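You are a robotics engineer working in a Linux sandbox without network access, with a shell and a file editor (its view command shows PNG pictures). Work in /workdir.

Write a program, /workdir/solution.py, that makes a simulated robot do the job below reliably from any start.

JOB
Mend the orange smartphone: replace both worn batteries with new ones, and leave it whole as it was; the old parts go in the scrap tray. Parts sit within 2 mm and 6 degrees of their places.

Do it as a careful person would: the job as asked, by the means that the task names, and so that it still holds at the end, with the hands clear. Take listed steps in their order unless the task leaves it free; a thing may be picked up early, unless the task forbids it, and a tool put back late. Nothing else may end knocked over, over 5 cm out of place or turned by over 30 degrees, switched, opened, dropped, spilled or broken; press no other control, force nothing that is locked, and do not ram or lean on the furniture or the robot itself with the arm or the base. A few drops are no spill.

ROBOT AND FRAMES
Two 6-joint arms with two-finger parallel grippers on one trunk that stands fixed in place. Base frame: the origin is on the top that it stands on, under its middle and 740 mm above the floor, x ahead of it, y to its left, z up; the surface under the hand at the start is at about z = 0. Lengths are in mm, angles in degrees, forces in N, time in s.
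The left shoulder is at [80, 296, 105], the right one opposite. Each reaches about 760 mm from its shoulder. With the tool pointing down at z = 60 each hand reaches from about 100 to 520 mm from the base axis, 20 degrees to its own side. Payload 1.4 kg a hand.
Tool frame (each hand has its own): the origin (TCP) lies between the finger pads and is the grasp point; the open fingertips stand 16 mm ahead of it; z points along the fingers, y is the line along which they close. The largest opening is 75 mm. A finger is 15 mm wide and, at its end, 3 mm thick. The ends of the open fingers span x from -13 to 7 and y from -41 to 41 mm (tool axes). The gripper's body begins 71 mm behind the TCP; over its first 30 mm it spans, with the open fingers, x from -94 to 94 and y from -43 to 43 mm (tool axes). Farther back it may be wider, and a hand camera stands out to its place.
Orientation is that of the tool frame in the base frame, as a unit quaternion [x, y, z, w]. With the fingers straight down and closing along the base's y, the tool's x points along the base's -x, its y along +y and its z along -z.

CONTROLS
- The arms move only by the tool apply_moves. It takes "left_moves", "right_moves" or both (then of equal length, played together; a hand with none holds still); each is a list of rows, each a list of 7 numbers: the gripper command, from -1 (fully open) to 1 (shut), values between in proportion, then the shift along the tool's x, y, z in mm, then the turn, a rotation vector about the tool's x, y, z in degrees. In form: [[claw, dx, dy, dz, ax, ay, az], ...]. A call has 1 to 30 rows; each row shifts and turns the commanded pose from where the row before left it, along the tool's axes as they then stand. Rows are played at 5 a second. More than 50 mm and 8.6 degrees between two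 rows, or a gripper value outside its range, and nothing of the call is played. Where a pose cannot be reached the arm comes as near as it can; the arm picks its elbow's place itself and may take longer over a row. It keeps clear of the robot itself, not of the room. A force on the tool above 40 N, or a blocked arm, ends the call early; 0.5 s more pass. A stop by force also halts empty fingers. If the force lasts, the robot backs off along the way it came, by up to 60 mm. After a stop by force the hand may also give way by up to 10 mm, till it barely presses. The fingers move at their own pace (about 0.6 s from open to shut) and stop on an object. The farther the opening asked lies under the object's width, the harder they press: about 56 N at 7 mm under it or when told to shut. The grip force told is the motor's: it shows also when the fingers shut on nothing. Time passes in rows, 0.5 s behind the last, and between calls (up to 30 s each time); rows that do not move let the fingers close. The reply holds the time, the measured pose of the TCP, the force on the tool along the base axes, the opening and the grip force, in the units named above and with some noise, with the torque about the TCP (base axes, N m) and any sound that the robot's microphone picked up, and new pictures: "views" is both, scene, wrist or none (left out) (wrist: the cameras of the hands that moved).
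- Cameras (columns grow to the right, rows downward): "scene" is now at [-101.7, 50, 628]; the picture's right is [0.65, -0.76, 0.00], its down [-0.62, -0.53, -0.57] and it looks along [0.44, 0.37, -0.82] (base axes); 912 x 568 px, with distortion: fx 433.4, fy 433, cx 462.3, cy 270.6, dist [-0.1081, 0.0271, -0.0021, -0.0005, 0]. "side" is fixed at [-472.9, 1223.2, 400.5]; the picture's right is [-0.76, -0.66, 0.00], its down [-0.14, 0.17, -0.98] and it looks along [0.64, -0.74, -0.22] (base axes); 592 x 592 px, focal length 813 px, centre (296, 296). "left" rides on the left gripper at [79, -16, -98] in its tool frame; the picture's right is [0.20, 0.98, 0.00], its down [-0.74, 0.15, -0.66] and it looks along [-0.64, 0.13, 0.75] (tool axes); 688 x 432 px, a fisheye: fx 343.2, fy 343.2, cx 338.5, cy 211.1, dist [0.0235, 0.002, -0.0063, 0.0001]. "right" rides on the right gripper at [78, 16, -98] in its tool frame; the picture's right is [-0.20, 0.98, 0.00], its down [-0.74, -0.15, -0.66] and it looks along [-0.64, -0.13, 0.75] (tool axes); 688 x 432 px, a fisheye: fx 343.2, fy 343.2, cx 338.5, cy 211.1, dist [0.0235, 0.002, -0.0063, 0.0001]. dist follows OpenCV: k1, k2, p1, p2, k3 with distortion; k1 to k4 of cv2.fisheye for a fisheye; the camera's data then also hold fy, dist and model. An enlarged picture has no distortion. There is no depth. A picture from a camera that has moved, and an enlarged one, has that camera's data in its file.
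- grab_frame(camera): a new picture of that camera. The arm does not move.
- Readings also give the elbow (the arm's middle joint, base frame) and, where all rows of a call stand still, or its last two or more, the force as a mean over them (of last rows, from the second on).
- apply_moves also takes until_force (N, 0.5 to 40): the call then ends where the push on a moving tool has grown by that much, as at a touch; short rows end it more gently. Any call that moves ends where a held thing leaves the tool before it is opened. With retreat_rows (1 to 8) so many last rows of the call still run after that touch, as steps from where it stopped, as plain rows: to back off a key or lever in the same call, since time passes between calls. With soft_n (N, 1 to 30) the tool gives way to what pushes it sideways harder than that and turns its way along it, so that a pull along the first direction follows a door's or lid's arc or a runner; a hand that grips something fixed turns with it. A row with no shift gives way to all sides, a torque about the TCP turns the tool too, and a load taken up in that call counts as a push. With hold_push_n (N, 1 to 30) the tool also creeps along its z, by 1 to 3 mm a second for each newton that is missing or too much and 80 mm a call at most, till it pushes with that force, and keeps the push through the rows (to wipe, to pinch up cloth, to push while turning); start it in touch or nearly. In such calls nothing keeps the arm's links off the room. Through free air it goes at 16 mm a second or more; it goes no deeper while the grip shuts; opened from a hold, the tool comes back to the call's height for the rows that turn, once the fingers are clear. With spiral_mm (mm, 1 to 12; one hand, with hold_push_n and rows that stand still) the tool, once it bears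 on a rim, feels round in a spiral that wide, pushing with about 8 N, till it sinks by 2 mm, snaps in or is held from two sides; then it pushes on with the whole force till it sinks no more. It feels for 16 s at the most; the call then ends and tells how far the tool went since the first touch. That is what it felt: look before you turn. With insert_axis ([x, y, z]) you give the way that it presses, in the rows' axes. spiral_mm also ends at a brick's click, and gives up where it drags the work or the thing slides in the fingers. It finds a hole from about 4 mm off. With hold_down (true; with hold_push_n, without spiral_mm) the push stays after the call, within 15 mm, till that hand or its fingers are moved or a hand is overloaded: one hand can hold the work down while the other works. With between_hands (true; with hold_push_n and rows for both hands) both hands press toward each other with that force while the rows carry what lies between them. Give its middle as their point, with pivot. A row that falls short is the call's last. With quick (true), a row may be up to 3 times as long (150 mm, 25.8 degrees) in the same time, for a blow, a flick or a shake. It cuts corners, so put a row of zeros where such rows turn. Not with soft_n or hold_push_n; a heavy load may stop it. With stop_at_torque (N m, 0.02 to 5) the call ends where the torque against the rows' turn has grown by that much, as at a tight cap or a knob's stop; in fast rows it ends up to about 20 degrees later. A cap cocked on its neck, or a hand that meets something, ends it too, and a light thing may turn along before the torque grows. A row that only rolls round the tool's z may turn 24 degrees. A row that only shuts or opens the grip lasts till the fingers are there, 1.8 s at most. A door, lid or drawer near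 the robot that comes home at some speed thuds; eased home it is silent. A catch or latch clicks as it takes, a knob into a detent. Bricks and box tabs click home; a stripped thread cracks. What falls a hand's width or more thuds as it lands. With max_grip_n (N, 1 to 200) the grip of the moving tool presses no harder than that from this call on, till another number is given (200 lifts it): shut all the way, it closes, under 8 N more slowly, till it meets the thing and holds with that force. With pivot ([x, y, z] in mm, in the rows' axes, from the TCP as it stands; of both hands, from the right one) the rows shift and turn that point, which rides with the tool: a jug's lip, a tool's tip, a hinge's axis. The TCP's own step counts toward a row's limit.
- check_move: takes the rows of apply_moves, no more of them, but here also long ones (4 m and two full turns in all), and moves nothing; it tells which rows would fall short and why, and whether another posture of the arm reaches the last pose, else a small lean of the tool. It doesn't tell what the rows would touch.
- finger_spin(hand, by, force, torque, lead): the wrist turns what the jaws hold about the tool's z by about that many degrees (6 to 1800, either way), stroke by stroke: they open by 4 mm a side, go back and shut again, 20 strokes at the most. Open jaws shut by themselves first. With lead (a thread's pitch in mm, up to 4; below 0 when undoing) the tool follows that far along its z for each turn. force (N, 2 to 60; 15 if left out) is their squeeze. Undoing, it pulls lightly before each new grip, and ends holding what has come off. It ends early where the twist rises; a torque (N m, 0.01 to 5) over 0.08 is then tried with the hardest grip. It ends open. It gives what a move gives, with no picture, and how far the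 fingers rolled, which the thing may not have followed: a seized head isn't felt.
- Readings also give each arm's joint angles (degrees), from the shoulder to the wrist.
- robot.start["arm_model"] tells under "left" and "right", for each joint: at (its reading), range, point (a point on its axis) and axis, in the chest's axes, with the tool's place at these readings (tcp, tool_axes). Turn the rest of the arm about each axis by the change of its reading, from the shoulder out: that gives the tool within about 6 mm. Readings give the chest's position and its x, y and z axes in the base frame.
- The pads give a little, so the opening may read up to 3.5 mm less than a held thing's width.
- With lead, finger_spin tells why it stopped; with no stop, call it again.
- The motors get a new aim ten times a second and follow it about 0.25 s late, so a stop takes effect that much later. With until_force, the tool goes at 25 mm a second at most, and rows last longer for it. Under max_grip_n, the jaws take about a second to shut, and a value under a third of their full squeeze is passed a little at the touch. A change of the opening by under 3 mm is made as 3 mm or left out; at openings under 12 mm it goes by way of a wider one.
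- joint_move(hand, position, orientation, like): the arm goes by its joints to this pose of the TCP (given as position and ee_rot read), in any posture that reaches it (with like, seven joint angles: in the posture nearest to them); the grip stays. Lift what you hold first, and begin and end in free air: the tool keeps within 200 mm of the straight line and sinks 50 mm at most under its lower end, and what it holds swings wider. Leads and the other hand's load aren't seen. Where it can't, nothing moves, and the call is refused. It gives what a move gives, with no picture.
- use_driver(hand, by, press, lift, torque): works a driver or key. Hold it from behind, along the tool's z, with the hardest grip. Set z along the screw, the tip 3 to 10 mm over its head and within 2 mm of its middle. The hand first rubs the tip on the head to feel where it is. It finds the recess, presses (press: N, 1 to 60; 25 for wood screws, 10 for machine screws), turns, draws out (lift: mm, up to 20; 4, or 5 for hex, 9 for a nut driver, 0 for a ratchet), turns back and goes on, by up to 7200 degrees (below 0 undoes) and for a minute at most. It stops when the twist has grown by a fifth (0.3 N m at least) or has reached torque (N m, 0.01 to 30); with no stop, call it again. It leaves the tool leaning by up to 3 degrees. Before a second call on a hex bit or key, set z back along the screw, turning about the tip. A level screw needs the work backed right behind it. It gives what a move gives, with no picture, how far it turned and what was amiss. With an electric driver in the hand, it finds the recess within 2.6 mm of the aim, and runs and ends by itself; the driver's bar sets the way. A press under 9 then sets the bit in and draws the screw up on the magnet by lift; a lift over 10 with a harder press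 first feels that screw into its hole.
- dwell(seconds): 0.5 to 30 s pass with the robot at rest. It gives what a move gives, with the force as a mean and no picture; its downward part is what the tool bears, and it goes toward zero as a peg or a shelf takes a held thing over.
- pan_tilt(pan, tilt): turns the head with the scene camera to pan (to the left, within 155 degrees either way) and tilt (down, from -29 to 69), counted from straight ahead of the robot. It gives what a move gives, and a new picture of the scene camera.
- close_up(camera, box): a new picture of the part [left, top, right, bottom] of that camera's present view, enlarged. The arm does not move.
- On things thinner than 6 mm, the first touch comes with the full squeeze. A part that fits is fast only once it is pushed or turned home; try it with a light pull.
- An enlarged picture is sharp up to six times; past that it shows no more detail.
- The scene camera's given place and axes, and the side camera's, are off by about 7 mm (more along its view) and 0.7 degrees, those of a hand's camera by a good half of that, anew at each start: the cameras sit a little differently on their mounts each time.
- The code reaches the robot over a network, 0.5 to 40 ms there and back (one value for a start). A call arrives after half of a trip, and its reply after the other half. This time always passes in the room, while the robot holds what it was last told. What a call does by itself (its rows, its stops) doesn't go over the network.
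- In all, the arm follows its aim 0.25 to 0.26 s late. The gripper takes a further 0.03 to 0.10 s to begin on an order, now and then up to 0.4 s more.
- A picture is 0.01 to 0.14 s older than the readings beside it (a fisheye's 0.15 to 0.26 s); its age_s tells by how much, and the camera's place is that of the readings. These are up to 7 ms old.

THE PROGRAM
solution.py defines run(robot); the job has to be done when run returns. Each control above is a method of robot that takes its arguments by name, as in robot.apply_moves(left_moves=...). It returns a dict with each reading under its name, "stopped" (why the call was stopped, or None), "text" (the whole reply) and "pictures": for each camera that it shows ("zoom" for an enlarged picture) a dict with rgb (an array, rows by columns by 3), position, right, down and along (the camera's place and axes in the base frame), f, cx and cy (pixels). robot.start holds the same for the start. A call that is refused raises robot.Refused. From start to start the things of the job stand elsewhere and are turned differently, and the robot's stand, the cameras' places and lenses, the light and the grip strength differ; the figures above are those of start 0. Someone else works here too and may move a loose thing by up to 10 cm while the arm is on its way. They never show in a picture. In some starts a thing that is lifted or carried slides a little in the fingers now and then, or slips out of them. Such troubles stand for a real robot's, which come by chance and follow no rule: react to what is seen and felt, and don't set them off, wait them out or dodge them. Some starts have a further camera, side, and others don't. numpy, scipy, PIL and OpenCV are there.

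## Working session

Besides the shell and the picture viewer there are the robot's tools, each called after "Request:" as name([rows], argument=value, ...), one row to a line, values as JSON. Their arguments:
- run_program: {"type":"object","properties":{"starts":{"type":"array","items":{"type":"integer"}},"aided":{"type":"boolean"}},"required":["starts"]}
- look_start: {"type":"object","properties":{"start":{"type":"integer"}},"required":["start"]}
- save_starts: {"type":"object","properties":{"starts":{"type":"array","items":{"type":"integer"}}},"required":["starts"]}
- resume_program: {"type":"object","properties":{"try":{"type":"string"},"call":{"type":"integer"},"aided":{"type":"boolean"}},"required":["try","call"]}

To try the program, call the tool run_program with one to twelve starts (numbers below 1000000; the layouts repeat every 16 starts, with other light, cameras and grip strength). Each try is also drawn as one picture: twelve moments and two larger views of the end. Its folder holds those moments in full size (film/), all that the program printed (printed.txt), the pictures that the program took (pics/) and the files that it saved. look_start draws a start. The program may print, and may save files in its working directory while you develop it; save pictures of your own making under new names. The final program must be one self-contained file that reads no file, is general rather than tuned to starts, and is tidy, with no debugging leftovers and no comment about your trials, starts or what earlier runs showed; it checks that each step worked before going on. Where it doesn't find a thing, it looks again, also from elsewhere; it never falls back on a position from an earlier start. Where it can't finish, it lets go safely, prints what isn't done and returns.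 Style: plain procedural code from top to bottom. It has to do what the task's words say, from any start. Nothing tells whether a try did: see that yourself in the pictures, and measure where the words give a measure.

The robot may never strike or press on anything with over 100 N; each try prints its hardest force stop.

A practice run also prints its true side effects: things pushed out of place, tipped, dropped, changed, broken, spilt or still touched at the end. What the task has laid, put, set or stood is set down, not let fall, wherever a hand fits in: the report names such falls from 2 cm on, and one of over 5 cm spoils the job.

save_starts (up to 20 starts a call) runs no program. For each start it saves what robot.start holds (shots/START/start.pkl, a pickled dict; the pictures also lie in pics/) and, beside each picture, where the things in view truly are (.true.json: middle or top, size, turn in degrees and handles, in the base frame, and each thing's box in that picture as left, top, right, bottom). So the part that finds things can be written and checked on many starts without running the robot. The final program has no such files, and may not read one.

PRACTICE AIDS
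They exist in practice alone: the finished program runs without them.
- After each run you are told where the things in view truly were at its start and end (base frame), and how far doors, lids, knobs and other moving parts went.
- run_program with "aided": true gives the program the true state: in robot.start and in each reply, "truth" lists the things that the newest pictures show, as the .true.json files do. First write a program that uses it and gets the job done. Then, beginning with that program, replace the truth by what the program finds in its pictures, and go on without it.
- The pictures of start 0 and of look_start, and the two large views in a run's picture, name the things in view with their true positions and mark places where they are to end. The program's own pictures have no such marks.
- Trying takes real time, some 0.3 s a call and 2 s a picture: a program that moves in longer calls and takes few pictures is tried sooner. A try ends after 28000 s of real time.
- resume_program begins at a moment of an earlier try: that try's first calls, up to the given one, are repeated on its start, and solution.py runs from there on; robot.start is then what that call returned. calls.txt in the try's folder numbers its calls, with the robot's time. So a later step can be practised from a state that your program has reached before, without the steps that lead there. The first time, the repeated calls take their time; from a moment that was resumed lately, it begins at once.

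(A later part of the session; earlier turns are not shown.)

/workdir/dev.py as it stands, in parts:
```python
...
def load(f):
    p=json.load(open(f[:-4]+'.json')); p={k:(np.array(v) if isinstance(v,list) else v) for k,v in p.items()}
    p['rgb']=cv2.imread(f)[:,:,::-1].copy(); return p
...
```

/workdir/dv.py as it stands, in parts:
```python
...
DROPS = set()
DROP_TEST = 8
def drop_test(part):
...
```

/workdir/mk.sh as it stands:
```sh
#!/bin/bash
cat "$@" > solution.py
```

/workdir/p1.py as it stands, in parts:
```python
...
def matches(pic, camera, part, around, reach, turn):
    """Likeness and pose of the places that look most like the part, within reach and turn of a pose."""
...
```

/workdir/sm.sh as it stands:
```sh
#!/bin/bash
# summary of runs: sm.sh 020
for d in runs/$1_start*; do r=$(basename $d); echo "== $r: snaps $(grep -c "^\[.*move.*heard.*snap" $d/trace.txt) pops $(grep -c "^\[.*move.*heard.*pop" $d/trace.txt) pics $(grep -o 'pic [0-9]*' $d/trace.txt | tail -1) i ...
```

```bash
cd /workdir && cat p3.py
```

```text
# ---------------------------------------------------------------- finding things

def overview():
    pic = soften(S.robot.grab_frame(camera='scene')['pictures']['scene'])
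    return pic, camera_pose(pic)


def map_table(pic, eye):
    """Notes where the table round the arm shows bare, at one pixel to the millimetre; what the arm hides stays as noted."""
    view = tones(top_view(pic, eye, pose((*S.axis, 0)), 400))
    usual = np.median(view[150:400, 400:600], (0, 1))
    bare = (abs(view - usual) < (0.45, 0.12, 0.15, 0.1)).all(2).astype(np.uint8)
    joints = np.array([(*S.axis, 0), (*S.axis, 105), S.reply['left_elbow'], apply(hand(), (0, 0, 256)), place_of(hand())])
    grown = eye[2, 3] / (eye[2, 3] - joints[:, 2:])
    cast = ((place_of(eye) + (joints - place_of(eye)) * grown)[:, :2] - S.axis + 400).astype(int)
    hidden = cv2.circle(np.zeros_like(bare), (400 - S.axis).astype(int), 75, 1, -1)
    for a, b, scale in zip(cast, cast[1:], (grown[:-1, 0] + grown[1:, 0]) / 2):
        cv2.line(hidden, a, b, 1, int(90 * scale))
    S.bare = np.where(hidden, S.bare, bare).astype(np.uint8)
    cv2.imwrite(f'bare{S.npic}.png', S.bare[::-1] * 255)  # DEV


def draw_in():
    swing(level(from_polar(230, polar(place_of(hand()))[1], 110), yaw_of(hand())))


def get_ready(robot):
    """Swings the arm aside and finds from the fingers how the camera sits on the hand."""
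    S.robot = robot
    remember(robot.start)
    S.axis = np.array(robot.start['arm_model']['left']['point'][0][:2]) + robot.start['chest position'][:2]
    S.mount = inv(S.read) @ camera_pose(robot.start['pictures']['left'])
    draw_in()
    map_table(*overview())
    eye = pose(place_of(S.mount))
    best, most = None, 0.6
    for direction in (80, 95, 110):
        swing(level(from_polar(230, direction, 110), direction))
        look()
        shift, agreed = fit(S.pic, inv(S.mount) @ eye, inv(eye) @ inv(TIP), lambda _: finger_edges(S.width),
                            (4, 4, 4, 0.3, 0.3, 0.3), (48, 24, 12, 6, 3))
        note('mount', six(shift), agreed)  # DEV
        if agreed > most:
            best, most = shift, agreed
        if most > 0.95:
            break
    if best is None:
        raise Setback('the camera does not show the fingers')
    S.mount = eye @ inv(best) @ inv(eye) @ S.mount


def seat_of(part):
    return S.phone @ pose(part.seat)


def glance(part):
    look(WIDE_VIEW if part.size[1] > 100 else NEAR_VIEW)
    if over_phone(hand()):
        see_plate()


def guesses(part, around, reach, turn):
    yield around
    yield from (where for _, where in matches(S.pic, camera(), part, around, reach, turn))


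def can_be(part, where):
    """Tells the part from its twin, and from its pictures on the leaflet that leans behind the phone."""
    twins = [other.at for other in S.parts if other is not part and other.name == part.name and other.at is not None]
    in_front = S.phone is not None and where[0, 3] < S.phone[0, 3] + 100
    return (in_front or tilt_of(where) < 6) and all(norm(place_of(where) - place_of(twin)) > 15 for twin in twins)


def recognise(part, around, reach, turn):
    """Sets the part's pose from the last picture, if it shows there within reach and turn of a pose."""
    keep(part, around, reach, turn)  # DEV
    best, most = None, 0.55
    spread = (4, 4, 6, 0.4, 0.4, 0.6) if part is S.held else (4, 4, 6, 1.5, 1, 3)
    for guess in guesses(part, around, reach, turn):
        where, agreed = fit_part(S.pic, camera(), part, guess, spread, (14, 7, 3))
        if agreed < 0.88:
            askew, better = fit_part(S.pic, camera(), part, where, (6, 6, 10, 12, 12, 8), (20, 10, 5, 3))
            if better > max(agreed + 0.1, 0.65):
                note('  askew', round(agreed, 2), round(better, 2))  # DEV
                where, agreed = askew, better
        note('  part', part.name, 'pic', S.npic, 'prior' if guess is around else 'match', 'agreed', round(agreed, 2), rel6(where), 'in hand', six(inv(hand()) @ where))  # DEV
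        if agreed > most and can_be(part, where):
            best, most = where, agreed
        if most > 0.85:
            break
    if best is not None:
        part.at = best
    return best is not None


def lies_flat(part):
    return tilt_of(part.at) < 5


def expected(part):
    return level(place_of(part.at), yaw_of(part.at)) if lies_flat(part) else part.at


def hover_over(T, height):
    """The hand pose above a part's pose, turned half round if the wrist cannot roll that far."""
    above = level((*place_of(T)[:2], height), yaw_of(T))
    return above if abs(roll_of(above)) < MOST_ROLL else above @ pose(turn=(0, 0, 180))


def see_again(part):
    """Goes over the part's last known place and looks for it there."""
    rise()
    swing(hover_over(part.at, max(CARRY, part.at[2, 3] + 25)))
    glance(part)
    return recognise(part, expected(part), 28, 12)


def search(part):
    """Looks for the part from higher up, round its last known place first and then all over the table."""
    radius, direction = polar(place_of(part.at))
    spots = [(np.clip(radius - 45 + out, 185, 320), np.clip(direction + side, -75, 130))
             for out, side in ((0, 0), (-60, 0), (0, -20), (0, 20))]
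    spots += [(190, d) for d in range(-72, 121, 32)] + [(320, d) for d in range(110, -71, -20)]
    views = [S.phone @ pose((0, y, 110)) for y in (-25, 25)] if over_phone(part.at) else []
    views += [level(from_polar(radius, direction, 130), direction - 90) for radius, direction in spots]
    rise(100)
    set_fingers(75)
    for view in views:
        swing(within_reach(view))
        look(WIDE_VIEW)
        middle = apply(view, (0, 55, 0))[:2]
        planes = [pose((*middle, height)) for height in (part.size[2] + 3, 34)]
        if over_phone(view):
            planes += [S.phone @ pose((48 * side, 0, 20), (0, 24 * side, 0)) for side in (-1, 1)]
        if any(recognise(part, plane, 130, 180) for plane in planes):
            return
    raise Setback(f'the {part.name} was not found')


def find(part):
    for _ in range(3):
        if see_again(part):
            return
        note('LOST', part.name)  # DEV
        search(part)
    raise Setback(f'the {part.name} was not found')


def find_phone(cover):
    """Finds the cover from afar and from near by, and takes the phone's frame from it."""
    pic, eye = overview()
    map_table(pic, eye)
    ahead = pose((330, 330, 34))
    likeness, cover.at = (matches(pic, eye, cover, ahead, 180, 12) + [(0, ahead)])[0]
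    find(cover)
    S.phone = level((*place_of(cover.at)[:2], 0), yaw_of(cover.at))
    correct_hand(seat_of(cover) @ inv(cover.at) @ hand())
    if not see_plate():
        raise Setback('the clamp under the phone was not found')


def find_area(is_colour, size, height, name):
    """Finds a coloured thing with the head's camera, moving the arm out of the way if need be."""
    for direction in (None, -60, 100):
        if direction is not None:
            rise(100)
            swing(level(from_polar(220, direction, 100), direction))
            remember(S.robot.dwell(seconds=0.5))
        found = coloured_area(*overview(), pose((300, 350, height)), 350, is_colour, size)
        if found is not None:
            return found
    raise Setback(f'the {name} was not found')


def find_tray():
    S.tray = find_area(is_red, (135, 110), 15, 'scrap tray')


# ---------------------------------------------------------------- handling parts

def see_lying(part):
    glance(part)
    if not recognise(part, expected(part), 14, 0):
        raise Setback(f'the {part.name} is not where it was')


def see_held(part):
    glance(part)
    if not recognise(part, hand() @ S.grip, 12, 6):
        raise Setback(f'the {part.name} does not show in the hand')
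    S.grip = inv(hand()) @ part.at


def steer(see, goal, within, straight=(0, 0, 0)):
    """Moves and looks by turns until the hand is at its goal."""
    for step in range(8):
        hop(goal(), straight)
        see()
        miss = inv(goal()) @ hand()
        note(' steer', step, six(miss))  # DEV
        if (abs(place_of(miss)) < np.array(within) * (1 + step / 8)).all() and norm(turn_of(miss)) < 1.2 + step / 4:
            return
    raise Setback('the hand does not come to its goal')


def take(part):
    """Grips a part that has just been seen, and lifts it."""
    turned = 180 * (abs(wrap(yaw_of(hand()) - yaw_of(part.at))) > 90)
    gap = part.gap if over_phone(part.at) and lies_flat(part) else 12
    depth, leeway = (part.depth, 0.7) if lies_flat(part) else (0.8 * part.depth, 0.3 * part.depth)
    hold = level((0, part.hold, -depth), turned)
    set_fingers(part.size[0] + gap)
    steer(lambda: see_lying(part), lambda: part.at @ hold @ pose((0, 0, depth + 4)), (0.3 * gap, 3, 2.5))
    steer(lambda: see_lying(part), lambda: part.at @ hold, (1.5, 2, leeway), part.at[:3, 2] * (depth + 2))
    S.grip = inv(hand()) @ part.at
    set_fingers(0)
    if abs(S.width + 0.5 - part.size[0]) > 1.7:
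        set_fingers(part.size[0] + gap)
        raise Setback(f'the grip on the {part.name} is not right')
    S.held = part
    note('GRIPPED', part.name, rel6(part.at), 'seat', part.seat, 'grip', six(S.grip), S.width)  # DEV
    move_up(16, 2)
    rise()
    drop_test(part)  # DEV
    see_held(part)


def carry(goal):
    """Brings the held part over a pose."""
    rise()
    above = goal @ inv(S.grip)
    above[2, 3] = CARRY
    swing(above)


def let_go(gap):
    part, S.held = S.held, None
    part.at = hand() @ S.grip
    set_fingers(part.size[0] + gap)
    move_up(14, 3)


def lower():
    """Goes down until the hand bears on something."""
    for _ in range(8):
        before = hand()[2, 3]
        if move_up(-18, 1.5, until_force=4) and before - hand()[2, 3] < 1:
            return


def set_down(part, goal):
    """Lowers the held part until it rests, and lets go."""
    follow(line(hand(), shifted(goal @ inv(S.grip), (0, 0, 14)), 6), until_force=8)
    lower()
    note('DOWN', part.name, 'height', (hand() @ S.grip)[2, 3] - goal[2, 3], 'at', place_of(goal))  # DEV
    if (hand() @ S.grip)[2, 3] > goal[2, 3] + 12:
        raise Setback(f'something is in the way of the {part.name}')
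    let_go(12)
    see_lying(part)


def free_spot(part):
    """A bare place on the table near the phone, with room for the part and the fingers."""
    rim = outline(0, 0, part.size[0] + 16, part.size[1], 0, spacing=5)[0]
    free = cv2.distanceTransform(S.bare, cv2.DIST_L2, 5)
    best, least = None, np.inf
    for radius in range(185, 310, 10):
        for direction in range(-80, 120, 3):
            spot = level(from_polar(radius, direction, part.size[2]), direction)
            points = apply(spot, np.vstack([rim, rim / 2]))
            column, row = np.round(points[:, :2] - S.axis + 400).astype(int).T
            room = free[row, column].min() - 8
            for other in S.parts:
                if other is not part and other.at is not None:
                    outside = abs(apply(inv(other.at), points)[:, :2]) - np.array(other.size[:2]) / 2 - (8, 0)
                    room = min(room, norm(np.maximum(outside, 0), axis=1).min())
            cost = norm(place_of(spot) - place_of(S.phone)) - 15 * min(room, 22)
            if room > 8 and cost < least and all(norm(place_of(spot) - taken) > 50 for taken in S.taken):
                best, least = spot, cost
    if best is None:
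        raise Setback(f'there is no room for the {part.name}')
    return best


def park(part):
    """Lays the held part on the table; a spot that it finds taken is not tried again."""
    map_table(*overview())
    spot = free_spot(part)
    carry(spot)
    S.taken.append(place_of(spot))
    set_down(part, spot)
    if not lies_flat(part):
        raise Setback(f'the {part.name} lies on something')
    S.taken.pop()


def in_tray(part):
    inside = inv(S.tray) @ part.at
    return (abs(place_of(inside)[:2]) < (50, 35)).all() and part.at[2, 3] < 24


def scrap(part):
    """Lays the held battery in its half of the tray."""
    for _ in range(3):
        tray = S.tray
        spot = level((*apply(tray, (25 * np.sign(part.seat[1]), 0, 0))[:2], 4 + part.size[2]), yaw_of(tray) - 90)
        carry(spot)
        look(WIDE_VIEW)
        seen = coloured_area(S.pic, camera(), pose((*place_of(tray)[:2], 20)), 170, is_red, (130, 100))
        note('tray', None if seen is None else dif6(seen, tray))  # DEV
        if seen is None:
            find_tray()
            continue
        S.tray = seen
        if norm((place_of(seen) - place_of(tray))[:2]) < 10:
            set_down(part, spot)
            break
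    if S.held or not in_tray(part):
        raise Setback(f'the {part.name} is not in the tray')


def near_seat(part, aside, above):
    miss = inv(seat_of(part)) @ part.at
    note('MISS', part.name, six(miss))  # DEV
    return abs(miss[:2, 3]).max() < aside and miss[2, 3] < above and norm(turn_of(miss)) < 5


def snapped():
    return S.heard[-1:] == ['snap']


def push_home(part):
    """Pushes on the middle of the part with the shut fingertips, harder each time, until it snaps."""
    rise()
    set_fingers(0)
    above = hover_over(seat_of(part), part.seat[2] + 7)
    steer(lambda: glance(part), lambda: above, (2.5, 3, 2))
    for force in (18, 25, 32):
        if not snapped():
            move_up(-44, 1.5, until_force=force)
    rise()
    set_fingers(75)


def insert(part):
    """Lays the held part between its guides and pushes it home."""
    seat = seat_of(part)
    if abs(roll_of(seat @ inv(S.grip))) > MOST_ROLL or tilt_of(S.grip) > 12 or abs(S.grip[2, 0]) > 0.06:
        raise Setback(f'the {part.name} sits badly in the hand')
    carry(seat)
    see_held(part)
    S.heard.clear()
    for _ in range(6):
        steer(lambda: see_held(part), lambda: shifted(seat, (0, 0, 6)) @ inv(S.grip), (1, 1, 1.5))
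        hop(shifted(seat, (0, 0, -1)) @ inv(S.grip), (0, 0, 6))
        see_held(part)
        if snapped() or near_seat(part, 1.2, 2.4):
            break
        move_up(8, 4)
    else:
        raise Setback(f'the {part.name} does not go in')
    let_go(part.gap)
    see_lying(part)
    for _ in range(2):
        if part.snaps and not snapped() and near_seat(part, 1.5, 2.4):
            push_home(part)
            see_lying(part)
    if not near_seat(part, 2, 1.3) or (part.snaps and not snapped()):
        raise Setback(f'the {part.name} is not home')


# ---------------------------------------------------------------- the job

def move_part(part, step):
    """Takes a part and does a step with it, beginning afresh after a setback."""
    for tries_left in range(6, -1, -1):
        try:
            if S.held:
                park(part)
            if S.opening == 0:
                rise()
                set_fingers(75)
            find(part)
            if step is not scrap or not in_tray(part):
                take(part)
                step(part)
            return
        except Setback as trouble:
            note('SETBACK', trouble)  # DEV
            if not tries_left:
                raise


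def withdraw():
    """Puts down what the hand still holds and lifts it clear."""
    for action in (park, lambda part: (lower(), let_go(12))):
        with suppress(Setback, Blocked, S.robot.Refused):
            if S.held:
                action(S.held)
    with suppress(Setback, Blocked, S.robot.Refused):
        rise(100)
        draw_in()


def new_part(kind, y, z, gap, hold=0):
    return SimpleNamespace(**kind, seat=(0, y, z), gap=gap, hold=hold, snaps=z > 30, at=None)


def run(robot):
    cover = new_part(COVER, 0, 34, 12, -12)
    bridges = [new_part(SPEAKER, -47, 30.6, 8), new_part(COIL, -11, 30.6, 8), new_part(SHIELD, 27, 30.6, 8)]
    worn = [new_part(WORN_CELL, -26, 29, 5, 4), new_part(WORN_CELL, 7, 29, 5)]
    new = [new_part(NEW_CELL, -26, 29, 5, 4), new_part(NEW_CELL, 7, 29, 5)]
    S.parts = [cover] + bridges + worn + new
    steps = ([(part, park) for part in [cover] + bridges] + [(part, scrap) for part in worn]
             + [(part, insert) for part in new + bridges[::-1] + [cover]])
    try:
        get_ready(robot)
        find_tray()
        find_phone(cover)
        for part in [cover] + bridges + worn:
            part.at = seat_of(part)
        while steps:
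            part, step = steps[0]
            if part.at is None:
                mat = find_area(is_green, (160, 90), 10, 'mat')
                for cell, side in zip(new, (-40, 40)):
                    cell.at = mat @ pose((side, 0, 7))
            move_part(part, step)
            steps.pop(0)
    except (Setback, Blocked, robot.Refused) as trouble:
        print(f'Stopped: {trouble}. Not done:', ', '.join(f'{step.__name__} the {part.name}' for part, step in steps))
    withdraw()
```

```bash
cd /workdir && sed -i 's/^DROP_TEST = 8/DROP_TEST = 0/' dv.py && python - <<'E'
s=open('p3.py').read()
s=s.replace("""    likeness, cover.at = (matches(pic, eye, cover, ahead, 180, 12) + [(0, ahead)])[0]
""","""    cover.at = next((where for _, where in matches(pic, eye, cover, ahead, 180, 12)), ahead)
""")
open('p3.py','w').write(s)
E
./mk.sh p1.py p2.py dv.py p3.py && python -c "import solution" && grep -n DROP_TEST solution.py | head -2
```

```text
479:DROP_TEST = 0
482:    if DROP_TEST and key not in DROPS and over_phone(part.at):
```

Request:
run_program(starts=[100,101,102,103,104,105])

```text
start 100: the program ran to its end; ended at 560 s after 418 calls; force stops 0; side effects: none; picture: runs/024_start100/film.png
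truly, at the start (base frame, mm): blue battery middle [205.0, 605.0, 14.0], turned -68.0 degrees; blue battery middle [131.0, 575.0, 14.0], turned -68.0 degrees; phone cover middle [269.0, 398.0, 29.0], turned -90.0 degrees; scrap tray top [299.0, 213.0, 4.0], turned -90.0 degrees; green parts mat middle [168.0, 590.0, 5.0], turned -68.0 degrees; power bank cover middle [354.0, -138.0, 10.0], turned -90.0 degrees; power bank leaflet middle [533.0, -138.0, 133.0], turned -90.0 degrees; black work mat middle [304.0, -138.0, 2.0], turned -90.0 degrees; power bank case middle [262.0, -138.0, 10.0], turned -90.0 degrees; charge display middle [339.0, 42.0, 14.0], turned -90.0 degrees; small parts mat middle [299.0, 42.0, 5.0], turned -90.0 degrees; charger board middle [265.0, 42.0, 14.0], turned -90.0 degrees; orange phone leaflet middle [524.0, 422.0, 133.0], turned -84.0 degrees; scrap tray middle [299.0, 213.0, 11.0], turned -90.0 degrees
truly, at the end (base frame, mm): blue battery middle [269.0, 405.0, 26.0], turned -89.0 degrees; blue battery middle [269.0, 371.0, 26.0], turned -90.0 degrees; phone cover middle [269.0, 398.0, 29.0], turned -90.0 degrees; worn battery middle [321.0, 211.0, 8.0], turned 179.0 degrees; worn battery middle [272.0, 213.0, 8.0], turned 179.0 degrees; scrap tray top [299.0, 213.0, 4.0], turned -90.0 degrees; power bank cover middle [354.0, -138.0, 10.0], turned -90.0 degrees; power bank leaflet middle [533.0, -138.0, 133.0], turned -90.0 degrees; black work mat middle [304.0, -138.0, 2.0], turned -90.0 degrees; scrap tray middle [299.0, 213.0, 11.0], turned -90.0 degrees; power bank case middle [262.0, -138.0, 10.0], turned -90.0 degrees; green parts mat middle [168.0, 590.0, 5.0], turned -68.0 degrees; orange phone leaflet middle [524.0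, 422.0, 133.0], turned -84.0 degrees; charge display middle [339.0, 42.0, 14.0], turned -90.0 degrees; charger board middle [265.0, 42.0, 14.0], turned -90.0 degrees; small parts mat middle [299.0, 42.0, 5.0], turned -90.0 degrees

start 101: the program ran to its end; ended at 544 s after 437 calls; force stops 0; side effects: none; picture: runs/024_start101/film.png
truly, at the start (base frame, mm): blue battery middle [305.0, 540.0, 14.0], turned -114.0 degrees; blue battery middle [232.0, 573.0, 14.0], turned -114.0 degrees; phone cover middle [319.0, 348.0, 29.0], turned -90.0 degrees; scrap tray top [349.0, 163.0, 4.0], turned -90.0 degrees; orange phone leaflet middle [553.0, 287.0, 133.0], turned -91.0 degrees; power bank cover middle [404.0, -188.0, 10.0], turned -90.0 degrees; black work mat middle [354.0, -188.0, 2.0], turned -90.0 degrees; scrap tray middle [349.0, 163.0, 11.0], turned -90.0 degrees; power bank case middle [312.0, -188.0, 10.0], turned -90.0 degrees; power bank leaflet middle [583.0, -188.0, 133.0], turned -90.0 degrees; charge display middle [389.0, -8.0, 14.0], turned -90.0 degrees; green parts mat middle [268.0, 556.0, 5.0], turned -114.0 degrees; small parts mat middle [349.0, -8.0, 5.0], turned -90.0 degrees; charger board middle [315.0, -8.0, 14.0], turned -90.0 degrees
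truly, at the end (base frame, mm): blue battery middle [319.0, 355.0, 26.0], turned -90.0 degrees; blue battery middle [319.0, 321.0, 26.0], turned -90.0 degrees; phone cover middle [319.0, 348.0, 29.0], turned -90.0 degrees; worn battery middle [373.0, 163.0, 8.0], turned 180.0 degrees; worn battery middle [323.0, 163.0, 8.0], turned -180.0 degrees; scrap tray top [349.0, 163.0, 4.0], turned -90.0 degrees; power bank cover middle [404.0, -188.0, 10.0], turned -90.0 degrees; black work mat middle [354.0, -188.0, 2.0], turned -90.0 degrees; power bank case middle [312.0, -188.0, 10.0], turned -90.0 degrees; power bank leaflet middle [583.0, -188.0, 133.0], turned -90.0 degrees; scrap tray middle [349.0, 163.0, 11.0], turned -90.0 degrees; green parts mat middle [268.0, 556.0, 5.0], turned -114.0 degrees; orange phone leaflet middle [553.0, 287.0, 133.0], turned -91.0 degrees; charge display middle [389.0, -8.0, 14.0], turned -90.0 degrees; small parts mat middle [349.0, -8.0, 5.0], turned -90.0 degrees; charger board middle [315.0, -8.0, 14.0], turned -90.0 degrees

start 102: the program ran to its end; ended at 557 s after 445 calls; force stops 0; side effects: none; picture: runs/024_start102/film.png
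truly, at the start (base frame, mm): blue battery middle [373.0, 546.0, 14.0], turned -101.0 degrees; blue battery middle [294.0, 561.0, 14.0], turned -101.0 degrees; phone cover middle [319.0, 398.0, 29.0], turned -90.0 degrees; scrap tray top [349.0, 213.0, 4.0], turned -90.0 degrees; power bank cover middle [404.0, -138.0, 10.0], turned -90.0 degrees; green parts mat middle [334.0, 553.0, 5.0], turned -101.0 degrees; black work mat middle [354.0, -138.0, 2.0], turned -90.0 degrees; power bank case middle [312.0, -138.0, 10.0], turned -90.0 degrees; power bank leaflet middle [583.0, -138.0, 133.0], turned -90.0 degrees; charge display middle [389.0, 42.0, 14.0], turned -90.0 degrees; small parts mat middle [349.0, 42.0, 5.0], turned -90.0 degrees; charger board middle [315.0, 42.0, 14.0], turned -90.0 degrees
truly, at the end (base frame, mm): blue battery middle [319.0, 405.0, 26.0], turned -90.0 degrees; blue battery middle [319.0, 372.0, 26.0], turned -90.0 degrees; phone cover middle [319.0, 398.0, 29.0], turned -90.0 degrees; worn battery middle [376.0, 212.0, 8.0], turned 180.0 degrees; worn battery middle [322.0, 211.0, 8.0], turned 179.0 degrees; scrap tray top [349.0, 213.0, 4.0], turned -90.0 degrees; power bank cover middle [404.0, -138.0, 10.0], turned -90.0 degrees; black work mat middle [354.0, -138.0, 2.0], turned -90.0 degrees; green parts mat middle [334.0, 553.0, 5.0], turned -101.0 degrees; scrap tray middle [349.0, 213.0, 11.0], turned -90.0 degrees; power bank case middle [312.0, -138.0, 10.0], turned -90.0 degrees; power bank leaflet middle [583.0, -138.0, 133.0], turned -90.0 degrees; orange phone leaflet middle [595.0, 409.0, 133.0], turned -93.0 degrees; charge display middle [389.0, 42.0, 14.0], turned -90.0 degrees; charger board middle [315.0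, 42.0, 14.0], turned -90.0 degrees; small parts mat middle [349.0, 42.0, 5.0], turned -90.0 degrees

start 103: the program ran to its end; ended at 684 s after 608 calls; force stops 0; side effects: none; picture: runs/024_start103/film.png
truly, at the start (base frame, mm): blue battery middle [303.0, 563.0, 14.0], turned -115.0 degrees; blue battery middle [230.0, 596.0, 14.0], turned -115.0 degrees; phone cover middle [269.0, 348.0, 29.0], turned -90.0 degrees; scrap tray top [299.0, 163.0, 4.0], turned -90.0 degrees; power bank cover middle [354.0, -188.0, 10.0], turned -90.0 degrees; power bank leaflet middle [533.0, -188.0, 133.0], turned -90.0 degrees; orange phone leaflet middle [530.0, 418.0, 133.0], turned -85.0 degrees; black work mat middle [304.0, -188.0, 2.0], turned -90.0 degrees; scrap tray middle [299.0, 163.0, 11.0], turned -90.0 degrees; power bank case middle [262.0, -188.0, 10.0], turned -90.0 degrees; charge display middle [339.0, -8.0, 14.0], turned -90.0 degrees; small parts mat middle [299.0, -8.0, 5.0], turned -90.0 degrees; green parts mat middle [266.0, 579.0, 5.0], turned -115.0 degrees; charger board middle [265.0, -8.0, 14.0], turned -90.0 degrees
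truly, at the end (base frame, mm): blue battery middle [269.0, 355.0, 26.0], turned -90.0 degrees; blue battery middle [269.0, 322.0, 26.0], turned -89.0 degrees; camera module middle [260.0, 401.0, 27.0], turned -90.0 degrees; charging board middle [269.0, 295.0, 25.0], turned -90.0 degrees; connector shield middle [269.0, 375.0, 26.0], turned -90.0 degrees; charging coil middle [269.0, 337.0, 26.0], turned -90.0 degrees; speaker module middle [269.0, 301.0, 26.0], turned -90.0 degrees; phone cover middle [139.0, 184.0, 5.0], turned -154.0 degrees; worn battery middle [274.0, 162.0, 8.0], turned -180.0 degrees; scrap tray top [299.0, 163.0, 4.0], turned -90.0 degrees; power bank cover middle [354.0, -188.0, 10.0], turned -90.0 degrees; power bank leaflet middle [533.0, -188.0, 133.0], turned -90.0 degrees; charger board middle [265.0, -8.0, 14.0], turned -90.0 degrees; scrap tray middle [299.0, 163.0, 11.0], turned -90.0 degrees; black work mat middle [304.0, -188.0, 2.0], turned -90.0 degrees; small parts mat middle [299.0, -8.0, 5.0], turned -90.0 degrees
Stopped: the hand does not come to its goal. Not done: insert the cover

start 104: the program ran to its end; ended at 575 s after 454 calls; force stops 0; side effects: none; picture: runs/024_start104/film.png
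truly, at the start (base frame, mm): blue battery middle [412.0, 562.0, 14.0], turned -117.0 degrees; blue battery middle [340.0, 599.0, 14.0], turned -117.0 degrees; phone cover middle [369.0, 348.0, 29.0], turned -90.0 degrees; scrap tray top [399.0, 163.0, 4.0], turned -90.0 degrees; black work mat middle [404.0, -188.0, 2.0], turned -90.0 degrees; scrap tray middle [399.0, 163.0, 11.0], turned -90.0 degrees; power bank cover middle [454.0, -188.0, 10.0], turned -90.0 degrees; power bank case middle [362.0, -188.0, 10.0], turned -90.0 degrees; orange phone leaflet middle [634.0, 327.0, 133.0], turned -86.0 degrees; power bank leaflet middle [633.0, -188.0, 133.0], turned -90.0 degrees; green parts mat middle [376.0, 581.0, 5.0], turned -117.0 degrees; charger board middle [365.0, -8.0, 14.0], turned -90.0 degrees; charge display middle [439.0, -8.0, 14.0], turned -90.0 degrees; small parts mat middle [399.0, -8.0, 5.0], turned -90.0 degrees
truly, at the end (base frame, mm): blue battery middle [369.0, 355.0, 26.0], turned -90.0 degrees; blue battery middle [369.0, 321.0, 26.0], turned -90.0 degrees; phone cover middle [369.0, 348.0, 29.0], turned -90.0 degrees; worn battery middle [417.0, 162.0, 8.0], turned 180.0 degrees; worn battery middle [372.0, 165.0, 8.0], turned 180.0 degrees; scrap tray top [399.0, 163.0, 4.0], turned -90.0 degrees; black work mat middle [404.0, -188.0, 2.0], turned -90.0 degrees; power bank cover middle [454.0, -188.0, 10.0], turned -90.0 degrees; power bank case middle [362.0, -188.0, 10.0], turned -90.0 degrees; scrap tray middle [399.0, 163.0, 11.0], turned -90.0 degrees; power bank leaflet middle [633.0, -188.0, 133.0], turned -90.0 degrees; green parts mat middle [376.0, 581.0, 5.0], turned -117.0 degrees; charger board middle [365.0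, -8.0, 14.0], turned -90.0 degrees; charge display middle [439.0, -8.0, 14.0], turned -90.0 degrees; small parts mat middle [399.0, -8.0, 5.0], turned -90.0 degrees; orange phone leaflet middle [634.0, 327.0, 133.0], turned -86.0 degrees

start 105: the program ran to its end; ended at 555 s after 442 calls; force stops 0; side effects: none; picture: runs/024_start105/film.png
truly, at the start (base frame, mm): blue battery middle [318.0, 516.0, 14.0], turned -90.0 degrees; blue battery middle [238.0, 515.0, 14.0], turned -90.0 degrees; phone cover middle [319.0, 348.0, 29.0], turned -90.0 degrees; scrap tray top [349.0, 163.0, 4.0], turned -90.0 degrees; power bank cover middle [404.0, -188.0, 10.0], turned -90.0 degrees; black work mat middle [354.0, -188.0, 2.0], turned -90.0 degrees; scrap tray middle [349.0, 163.0, 11.0], turned -90.0 degrees; power bank case middle [312.0, -188.0, 10.0], turned -90.0 degrees; orange phone leaflet middle [584.0, 379.0, 133.0], turned -93.0 degrees; power bank leaflet middle [583.0, -188.0, 133.0], turned -90.0 degrees; green parts mat middle [278.0, 515.0, 5.0], turned -90.0 degrees; charge display middle [389.0, -8.0, 14.0], turned -90.0 degrees; small parts mat middle [349.0, -8.0, 5.0], turned -90.0 degrees; charger board middle [315.0, -8.0, 14.0], turned -90.0 degrees
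truly, at the end (base frame, mm): blue battery middle [319.0, 355.0, 26.0], turned -90.0 degrees; blue battery middle [319.0, 322.0, 26.0], turned -90.0 degrees; phone cover middle [319.0, 348.0, 29.0], turned -90.0 degrees; worn battery middle [373.0, 163.0, 8.0], turned 180.0 degrees; worn battery middle [320.0, 164.0, 8.0], turned 180.0 degrees; scrap tray top [349.0, 163.0, 4.0], turned -90.0 degrees; power bank cover middle [404.0, -188.0, 10.0], turned -90.0 degrees; black work mat middle [354.0, -188.0, 2.0], turned -90.0 degrees; power bank case middle [312.0, -188.0, 10.0], turned -90.0 degrees; green parts mat middle [278.0, 515.0, 5.0], turned -90.0 degrees; power bank leaflet middle [583.0, -188.0, 133.0], turned -90.0 degrees; scrap tray middle [349.0, 163.0, 11.0], turned -90.0 degrees; orange phone leaflet middle [584.0, 379.0, 133.0], turned -93.0 degrees; charge display middle [389.0, -8.0, 14.0], turned -90.0 degrees; small parts mat middle [349.0, -8.0, 5.0], turned -90.0 degrees; charger board middle [315.0, -8.0, 14.0], turned -90.0 degrees
```

```bash
cd /workdir && ./sm.sh 024; cat tr.sh
```

```text
== 024_start100: snaps 4 pops 4 pics pic 103 inserts 16
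== 024_start101: snaps 4 pops 4 pics pic 110 inserts 16
== 024_start102: snaps 4 pops 4 pics pic 111 inserts 17
== 024_start103: snaps 3 pops 4 pics pic 165 inserts 13
[519.0] SETBACK the hand does not come to its goal
[547.2] SETBACK the hand does not come to its goal
[574.0] SETBACK the hand does not come to its goal
[602.6] SETBACK the hand does not come to its goal
[630.6] SETBACK the hand does not come to its goal
[656.0] SETBACK the hand does not come to its goal
[679.7] SETBACK the hand does not come to its goal
== 024_start104: snaps 4 pops 4 pics pic 114 inserts 16
== 024_start105: snaps 4 pops 4 pics pic 109 inserts 16
[35.3] SLIP clock: 35.3
[35.3] SETBACK the cover has slipped out
#!/bin/bash
# tr.sh run from to
awk -v a=${2:-0} -v b=${3:-99999} '{ if (match($0,/^\[[0-9.]+\]/)) t=substr($0,2,RLENGTH-2)+0; if (t>=a && t<=b) print }' runs/$1/trace.txt | sed -E 's/ sd \[.*//; s/stopped in row ([0-9]+) \(left hand\): the force on the tool changed by as much as was asked; the commanded pose now lies on the row.s line, as far along as the tool got/TOUCH@\1/; s/ +/ /g; s/\[ /[/g; s/ \]/]/g; s/.until_force.: /uf/; s/ None F/ F/' | cut -c1-230
```

View /workdir/runs/024_start103/film.png

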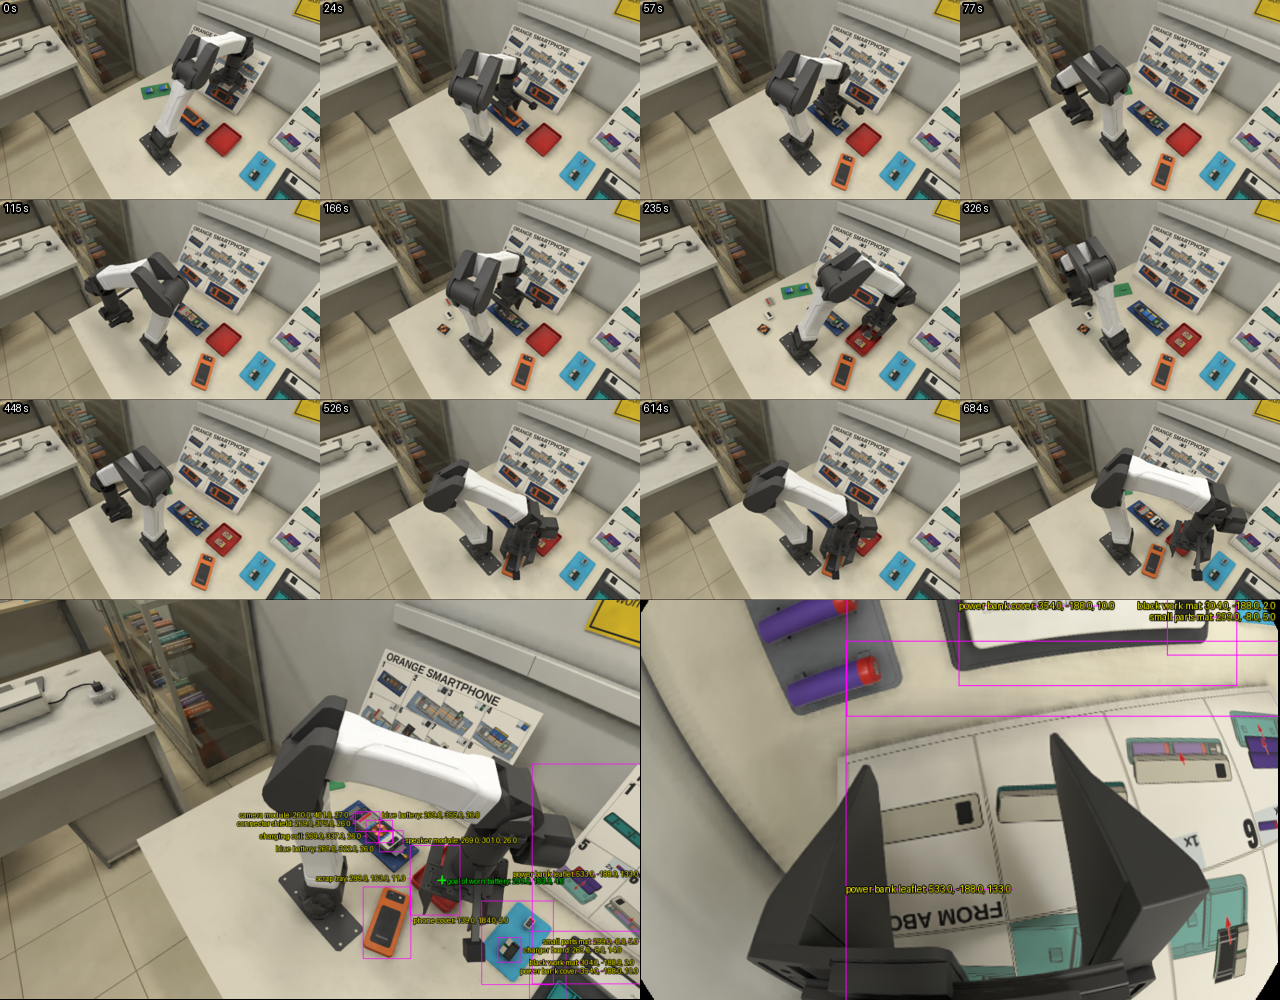

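```bash
cd /workdir && ./tr.sh 024_start103 20 50 | grep -v "^[a-z]" | sed -E 's/ F \[[^]]*\]//' | tail -32; echo ......; ./tr.sh 024_start103 480 530 | grep -v "^[a-z]" | sed -E 's/ F \[[^]]*\]//'
```

```text
[20.8] plate pic 3 0.75 jump [0.43 -0.94 -0.06 -0.01 -0.13 -0.27]
[20.8] part cover pic 3 prior agreed 1.0 [0.01 0.1 33.67 0.23 -0.1 -0.03] in hand [-3.24 1.98 -25.43 0.45 0.66 0.46]
[21.6] move 1 {'max_grip_n': 22} w 71.0 hand [2.48 -1.04 58.95 -0.29 -0.68 -0.5] err [-0.42 0.78 -0.2 -0.07 0.08 -0.] 
[23.9] move 9 {uf8} w 71.0 hand [-2.37 -12.9 37.75 0.01 0.38 -0.17] err [-2.36 -1. 0.13 -0.23 0.48 -0.14] 
[24.9] plate pic 4 0.72 jump [0.03 0.22 -0.23 0.11 -0.08 0.06]
[24.9] part cover pic 4 prior agreed 1.0 [-0.07 0.13 33.76 0.33 -0.22 -0.05] in hand [2.11 12.41 -3.69 0.21 -0.35 -0.02]
[24.9] steer 0 [-2.09 -0.39 -0.25 -0.21 0.35 0.02]
[27.4] move 9 {uf8} w 71.0 hand [0.23 -11.69 26.71 0.85 -0.27 -0.18] err [0.29 0.15 -0.48 0.52 -0.05 -0.12] 
[28.4] plate pic 5 0.71 jump [0.03 -0.22 -0.01 -0.14 -0.05 0.09]
[28.4] part cover pic 5 prior agreed 0.98 [-0.05 0.11 33.79 0.22 -0.15 -0.05] in hand [-0.28 12.1 6.94 -0.49 0.17 0.04]
[28.4] steer 0 [0.3 -0.04 -0.54 0.49 -0.17 -0.04]
[30.0] move 1 {'max_grip_n': 22} w 57.7 hand [-0.36 -10.93 26.6 0.64 -0.24 -0.09] err [-0.62 0.98 -0.1 -0.07 0.08 -0.] 
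[30.0] GRIPPED cover [-0.05 0.11 33.79 0.22 -0.15 -0.05] seat (0, 0, 34) grip [-0.28 12.1 6.94 -0.49 0.17 0.04] 57.7
[32.1] move 8 {} w 57.7 hand [-1.55 -11.57 40.21 0.47 0.09 -0.09] err [-1.19 -0.65 -2.4 -0.17 0.32 -0.] ['heard: pop']
[32.8] move 1 {} w 57.7 hand [-1.85 -11.57 47.31 0.48 0.09 -0.09] err [-0.3 0. -0.69 0. -0. 0.] 
[33.9] plate pic 6 0.41 jump [-0.02 -0.04 -0.08 0.15 -0.05 -0.22]
[33.9] part cover pic 6 prior agreed 0.99 [-1.68 -0.21 54.4 0.04 0.11 -0.09] in hand [0.03 11.47 7.04 -0.58 0.08 0.22]
[37.3] move 13 {} w 57.7 hand [-139.41 -218.3 50.82 0.46 -0.55 -65.67] err [2. -1.08 2.82 -0.09 -0.11 -0.2] 
[39.2] move 6 {uf8} w 57.7 hand [-141.84 -216.16 17.32 0.44 -0.36 -65.45] err [-0.44 1.04 0.48 -0.01 0.04 0.02] 
[42.3] move 13 {uf4} TOUCH@13 w 57.7 hand [-141.53 -216.63 4.92 0.27 -0.53 -65.45] err [0.31 -0.46 5.6 -0.22 -0.05 -0.] 
[43.6] move 13 {uf4} TOUCH@4 w 57.7 hand [-141.33 -216.3 5.02 0.36 -0.45 -65.21] err [0.19 0.33 18.1 0.11 0.03 0.25] 
[43.6] DOWN cover height 2.1675635632459525 at [138.38 132.23 10.]
[44.5] move 1 {'max_grip_n': 22} w 69.6 hand [-141.71 -216.06 4.82 0.53 -0.45 -65.31] err [-0.38 0.24 -0.2 0.14 -0.09 -0.11] 
[46.1] move 5 {} w 69.6 hand [-142.65 -214.97 16.93 0.7 -0.1 -65.21] err [-0.95 1.09 -1.9 0.31 0.19 0.11] 
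[47.1] part cover pic 7 prior agreed 1.0 [-131.68 -211.89 11.77 -1.14 -0.14 -65.13] in hand [1.75 11.01 -5.17 -1.44 -0.97 0.07]
[48.5] move 4 {} w 69.6 hand [-141.8 -214.52 47.73 0.79 0.15 -65.1] err [0.65 0.45 -0.27 0.2 0.15 0.11] 
......
[480.8] move 1 {'max_grip_n': 22} w 74.7 hand [-0.44 -48.44 46.92 -0.14 0.33 0.11] err [0.27 0.61 1.09 0.41 -0.24 0.25] 
[481.8] plate pic 92 0.92 jump [-0.1 0.9 -0.05 -0.13 -0.21 0.12]
[481.8] part speaker pic 92 prior agreed 1.0 [0.12 -46.69 30.25 -0.76 0.04 -0.28] in hand [0.69 0.93 -16.62 -0.48 -0.07 -0.51]
[481.8] MISS speaker [0.12 0.31 -0.35 -0.76 0.04 -0.28]
[484.6] move 11 {} w 74.7 hand [-130.55 -211.62 47.97 -0.01 0.03 -64.99] err [1.13 0.28 -0.03 0. 0.03 0.14] 
[485.7] part cover pic 93 prior agreed 0.19 [-128.79 -214.37 12.99 0.24 -0.15 -62.49] in hand [3.42 0.59 -34.98 0.29 -0.01 2.5]
[485.7] part cover pic 93 match agreed 0.86 [-129.31 -158.82 11.13 -0.92 0.06 -63.88] in hand [-47.14 23.6 -36.85 -0.74 -0.43 1.1]
[486.7] move 1 {'max_grip_n': 22} w 70.7 hand [-130.65 -211.52 47.97 -0.01 0.03 -64.99] err [0.1 0. 0. 0. -0. 0.] 
[489.6] move 16 {uf8} w 70.7 hand [-142.85 -168.69 25.37 -0.2 0.22 -64.52] err [-2.78 -4.65 10.09 0.66 -0.24 -0.64] 
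[490.7] part cover pic 94 prior agreed 1.0 [-129.05 -158.72 11.68 -0.9 0.09 -63.75] in hand [-3.01 16.9 -13.52 -0.49 -0.46 0.77]
[490.7] steer 0 [2.89 -5.06 9.35 0.49 0.46 -0.77]
[491.6] move 6 {uf8} w 70.7 hand [-141.6 -167.85 25.58 -0.44 0.3 -63.94] err [-1.81 -3.88 9.74 0.47 -0.06 -0.19] 
[492.7] part cover pic 95 prior agreed 1.0 [-129.09 -158.72 11.89 -0.93 0.09 -63.74] in hand [-2.7 15.37 -13.55 -0.28 -0.42 0.2]
[492.7] steer 1 [2.75 -3.44 9.46 0.28 0.42 -0.2]
[493.6] move 6 {uf8} w 70.7 hand [-141.6 -167.85 25.58 -0.44 0.3 -63.94] err [-1.76 -3.88 9.52 0.5 -0.07 -0.2] 
[494.6] part cover pic 96 prior agreed 1.0 [-129.08 -158.76 11.92 -0.94 0.06 -63.75] in hand [-2.66 15.36 -13.52 -0.28 -0.44 0.19]
[494.6] steer 2 [2.72 -3.44 9.43 0.28 0.44 -0.19]
[496.4] move 6 {uf8} w 70.7 hand [-139.15 -166.49 17.47 -0.41 0.1 -63.94] err [0.66 -2.47 1.39 0.44 -0.23 -0.19] 
[497.4] part cover pic 97 prior agreed 1.0 [-129.19 -158.77 11.8 -0.87 0.03 -63.74] in hand [-2.57 12.38 -5.59 -0.33 -0.29 0.2]
[497.4] steer 3 [2.56 -0.42 1.5 0.33 0.29 -0.2]
[499.4] move 9 {uf8} w 70.7 hand [-137.24 -164.93 9.97 -0.47 -0.01 -63.94] err [2.77 -0.76 4.52 0.31 -0.23 -0.2] 
[500.4] part cover pic 98 prior agreed 1.0 [-129.32 -158.88 11.79 -0.91 0.04 -63.71] in hand [-1.94 9.76 1.89 -0.38 -0.19 0.22]
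[500.4] steer 0 [1.9 2.25 4.54 0.38 0.19 -0.22]
[501.8] move 10 {uf8} w 70.7 hand [-140.17 -163.61 16.38 -0.74 0.44 -64.08] err [-0.03 0.67 10.93 0.33 0.24 -0.37] 
[502.8] part cover pic 99 prior agreed 1.0 [-129.92 -159.27 11.97 -0.89 0.15 -63.86] in hand [0.48 11.18 -4.27 -0.08 -0.28 0.22]
[502.8] steer 1 [-0.5 0.82 10.76 0.08 0.28 -0.22]
[504.8] move 9 {uf8} w 70.7 hand [-137.85 -165.02 12.87 -0.81 -0.17 -64.19] err [2.69 -0.7 7.24 -0.1 -0.3 -0.32] 
[505.8] part cover pic 100 prior agreed 1.0 [-129.46 -159.21 11.77 -0.97 0.04 -63.83] in hand [-1.5 10.05 -0.99 -0.23 0.1 0.36]
[505.8] steer 2 [1.44 1.94 7.45 0.23 -0.1 -0.36]
[508.0] move 10 {uf8} w 70.7 hand [-136.44 -163.83 9.67 -0.79 -0.19 -64.19] err [3.84 0.78 4.24 0.02 -0.28 -0.36] 
[509.0] part cover pic 101 prior agreed 1.0 [-129.27 -159.08 11.76 -0.95 0.04 -63.82] in hand [-1.13 8.51 2.17 -0.24 0.1 0.37]
[509.0] steer 3 [1.08 3.49 4.29 0.24 -0.1 -0.37]
[510.4] move 10 {uf8} w 70.7 hand [-139. -163.47 17.08 -1.08 -0.08 -63.83] err [1.09 1. 11.66 -0.16 -0.03 -0.01] 
[511.4] part cover pic 102 prior agreed 1.0 [-130.01 -159.15 11.73 -0.94 0.17 -63.99] in hand [-0.01 9.95 -5.21 -0.02 0.27 -0.16]
[511.4] steer 4 [0.01 2.05 11.71 0.02 -0.27 0.16]
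[512.6] move 9 {uf8} w 70.7 hand [-140.54 -163.51 18.28 -1.01 0.19 -63.83] err [0.32 0.99 12.88 -0.04 0.05 0.16] 
[513.6] part cover pic 103 prior agreed 1.0 [-129.72 -159.34 11.96 -0.95 0.1 -63.99] in hand [0.91 11.7 -6.14 0.09 -0.04 -0.16]
[513.6] steer 5 [-0.87 0.31 12.66 -0.09 0.04 0.16]
[515.6] move 9 {uf8} w 70.7 hand [-137.5 -163.68 12.48 -1.06 -0.09 -63.72] err [3.06 0.64 6.85 -0.18 -0.09 0.28] 
[516.6] part cover pic 104 prior agreed 1.0 [-129.4 -158.96 11.84 -0.89 0.18 -63.77] in hand [-0.57 9.44 -0.5 -0.02 0.2 -0.05]
[516.6] steer 6 [0.58 2.56 7. 0.02 -0.2 0.05]
[518.0] move 10 {uf8} w 70.7 hand [-139.95 -162.35 16.28 -0.82 0.35 -63.72] err [0.27 1.99 10.77 0.13 0.1 0.05] 
[519.0] part cover pic 105 prior agreed 1.0 [-129.61 -159.22 12.22 -0.86 0.06 -63.94] in hand [1.68 10.63 -3.91 0.14 -0.14 -0.22]
[519.0] steer 7 [-1.63 1.37 10.44 -0.14 0.14 0.22]
[519.0] SETBACK the hand does not come to its goal
[520.4] move 4 {} w 70.7 hand [-139.58 -162.56 47.08 -0.91 0.43 -63.61] err [0.26 -0.18 -0.92 0.09 0.14 0.11] 
[521.1] move 1 {} w 70.7 hand [-131.04 -160.09 49.18 -0.54 -0.08 -64.19] err [-1.43 -0.87 1.18 -0.48 0.21 -0.25] 
[522.1] part cover pic 106 prior agreed 1.0 [-129.08 -159.22 11.64 -0.8 0.1 -63.71] in hand [-0.51 2.12 -37.72 -0.27 0.13 0.36]
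[522.9] move 1 {'max_grip_n': 22} w 70.7 hand [-130.64 -160.22 49.47 -0.63 -0.16 -64.07] err [0. 0. 0.1 -0. -0. -0.] 
[525.6] move 11 {uf8} w 70.7 hand [-138.55 -165.39 16.07 -0.4 0.09 -63.6] err [1.26 -0.9 0.29 0.31 -0.2 0.11] 
[526.6] part cover pic 107 prior agreed 1.0 [-129.01 -158.62 11.81 -0.89 0.15 -63.74] in hand [-1.84 11.59 -4.18 -0.42 -0.2 -0.14]
[526.6] steer 0 [1.88 0.39 0.09 0.42 0.2 0.14]
[528.6] move 9 {uf8} w 70.7 hand [-137.49 -163.55 11.57 -0.47 -0.18 -63.6] err [2.33 0.46 6.09 0.18 -0.47 0.14] 
[529.6] part cover pic 108 prior agreed 1.0 [-129.14 -158.85 11.95 -0.93 0.02 -63.75] in hand [-0.5 9.58 0.43 -0.47 -0.07 -0.15]
[529.6] steer 0 [0.52 2.43 5.99 0.47 0.07 0.15]
```

```bash
cd /workdir && ls runs/024_start103 | head; grep -n "" runs/024_start103/calls.txt | sed -n 395,425p | cut -c1-260; python - <<'E'
import pickle,glob
d=pickle.load(open(sorted(glob.glob('shots/*/start.pkl'))[0],'rb'))
import pprint
pprint.pprint(d['arm_model']['left'],width=200)
E
```

```text
bare0.png
bare1.png
bare11.png
bare18.png
bare23.png
bare6.png
calls.txt
film
film.png
pics
395:395 502.8 s dwell
396:396 502.9 s close_up
397:397 504.8 s apply_moves
398:398 505.8 s dwell
399:399 505.9 s close_up
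400:400 508.0 s apply_moves
401:401 509.0 s dwell
402:402 509.1 s close_up
403:403 510.4 s apply_moves
404:404 511.4 s dwell
405:405 511.4 s close_up
406:406 512.6 s apply_moves
407:407 513.6 s dwell
408:408 513.6 s close_up
409:409 515.6 s apply_moves
410:410 516.6 s dwell
411:411 516.6 s close_up
412:412 518.0 s apply_moves
413:413 519.0 s dwell
414:414 519.0 s close_up
415:415 520.4 s apply_moves
416:416 521.1 s apply_moves
417:417 522.1 s dwell
418:418 522.1 s close_up
419:419 522.9 s apply_moves
420:420 525.6 s apply_moves
421:421 526.6 s dwell
422:422 526.7 s close_up
423:423 528.6 s apply_moves
424:424 529.6 s dwell
425:425 529.7 s close_up
{'at': [11.92, 25.04, 0.0, 74.21, 81.51, 89.68, 11.9],
 'axis': [[0.0, 0.0, -1.0], [0.2065, 0.9785, 0.0], [0.0, 0.0, 0.0], [0.2065, 0.9785, 0.0], [0.2065, 0.9785, 0.0], [0.9784, -0.2065, -0.0131], [0.0139, 0.0027, 0.9999]],
 'point': [[60.0, 300.0, -40.9], [79.6, 295.8, 0.0], [79.6, 295.8, 0.0], [188.9, 272.8, 239.2], [434.9, 220.9, 259.1], [472.6, 212.9, 184.6], [433.5, 221.0, 149.8]],
 'range': [[-148.0, 173.0], [-88.0, 118.0], [0.0, 0.0], [2.0, 175.0], [-88.0, 88.0], [2.0, 178.0], [-118.0, 118.0]],
 'slides': [False, False, False, False, False, False, False],
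 'tcp': [387.7, 220.6, 19.4],
 'tool_axes': [[-0.9999, 0.0003, 0.0139], [0.0002, 1.0, -0.0027], [-0.0139, -0.0027, -0.9999]]}
```

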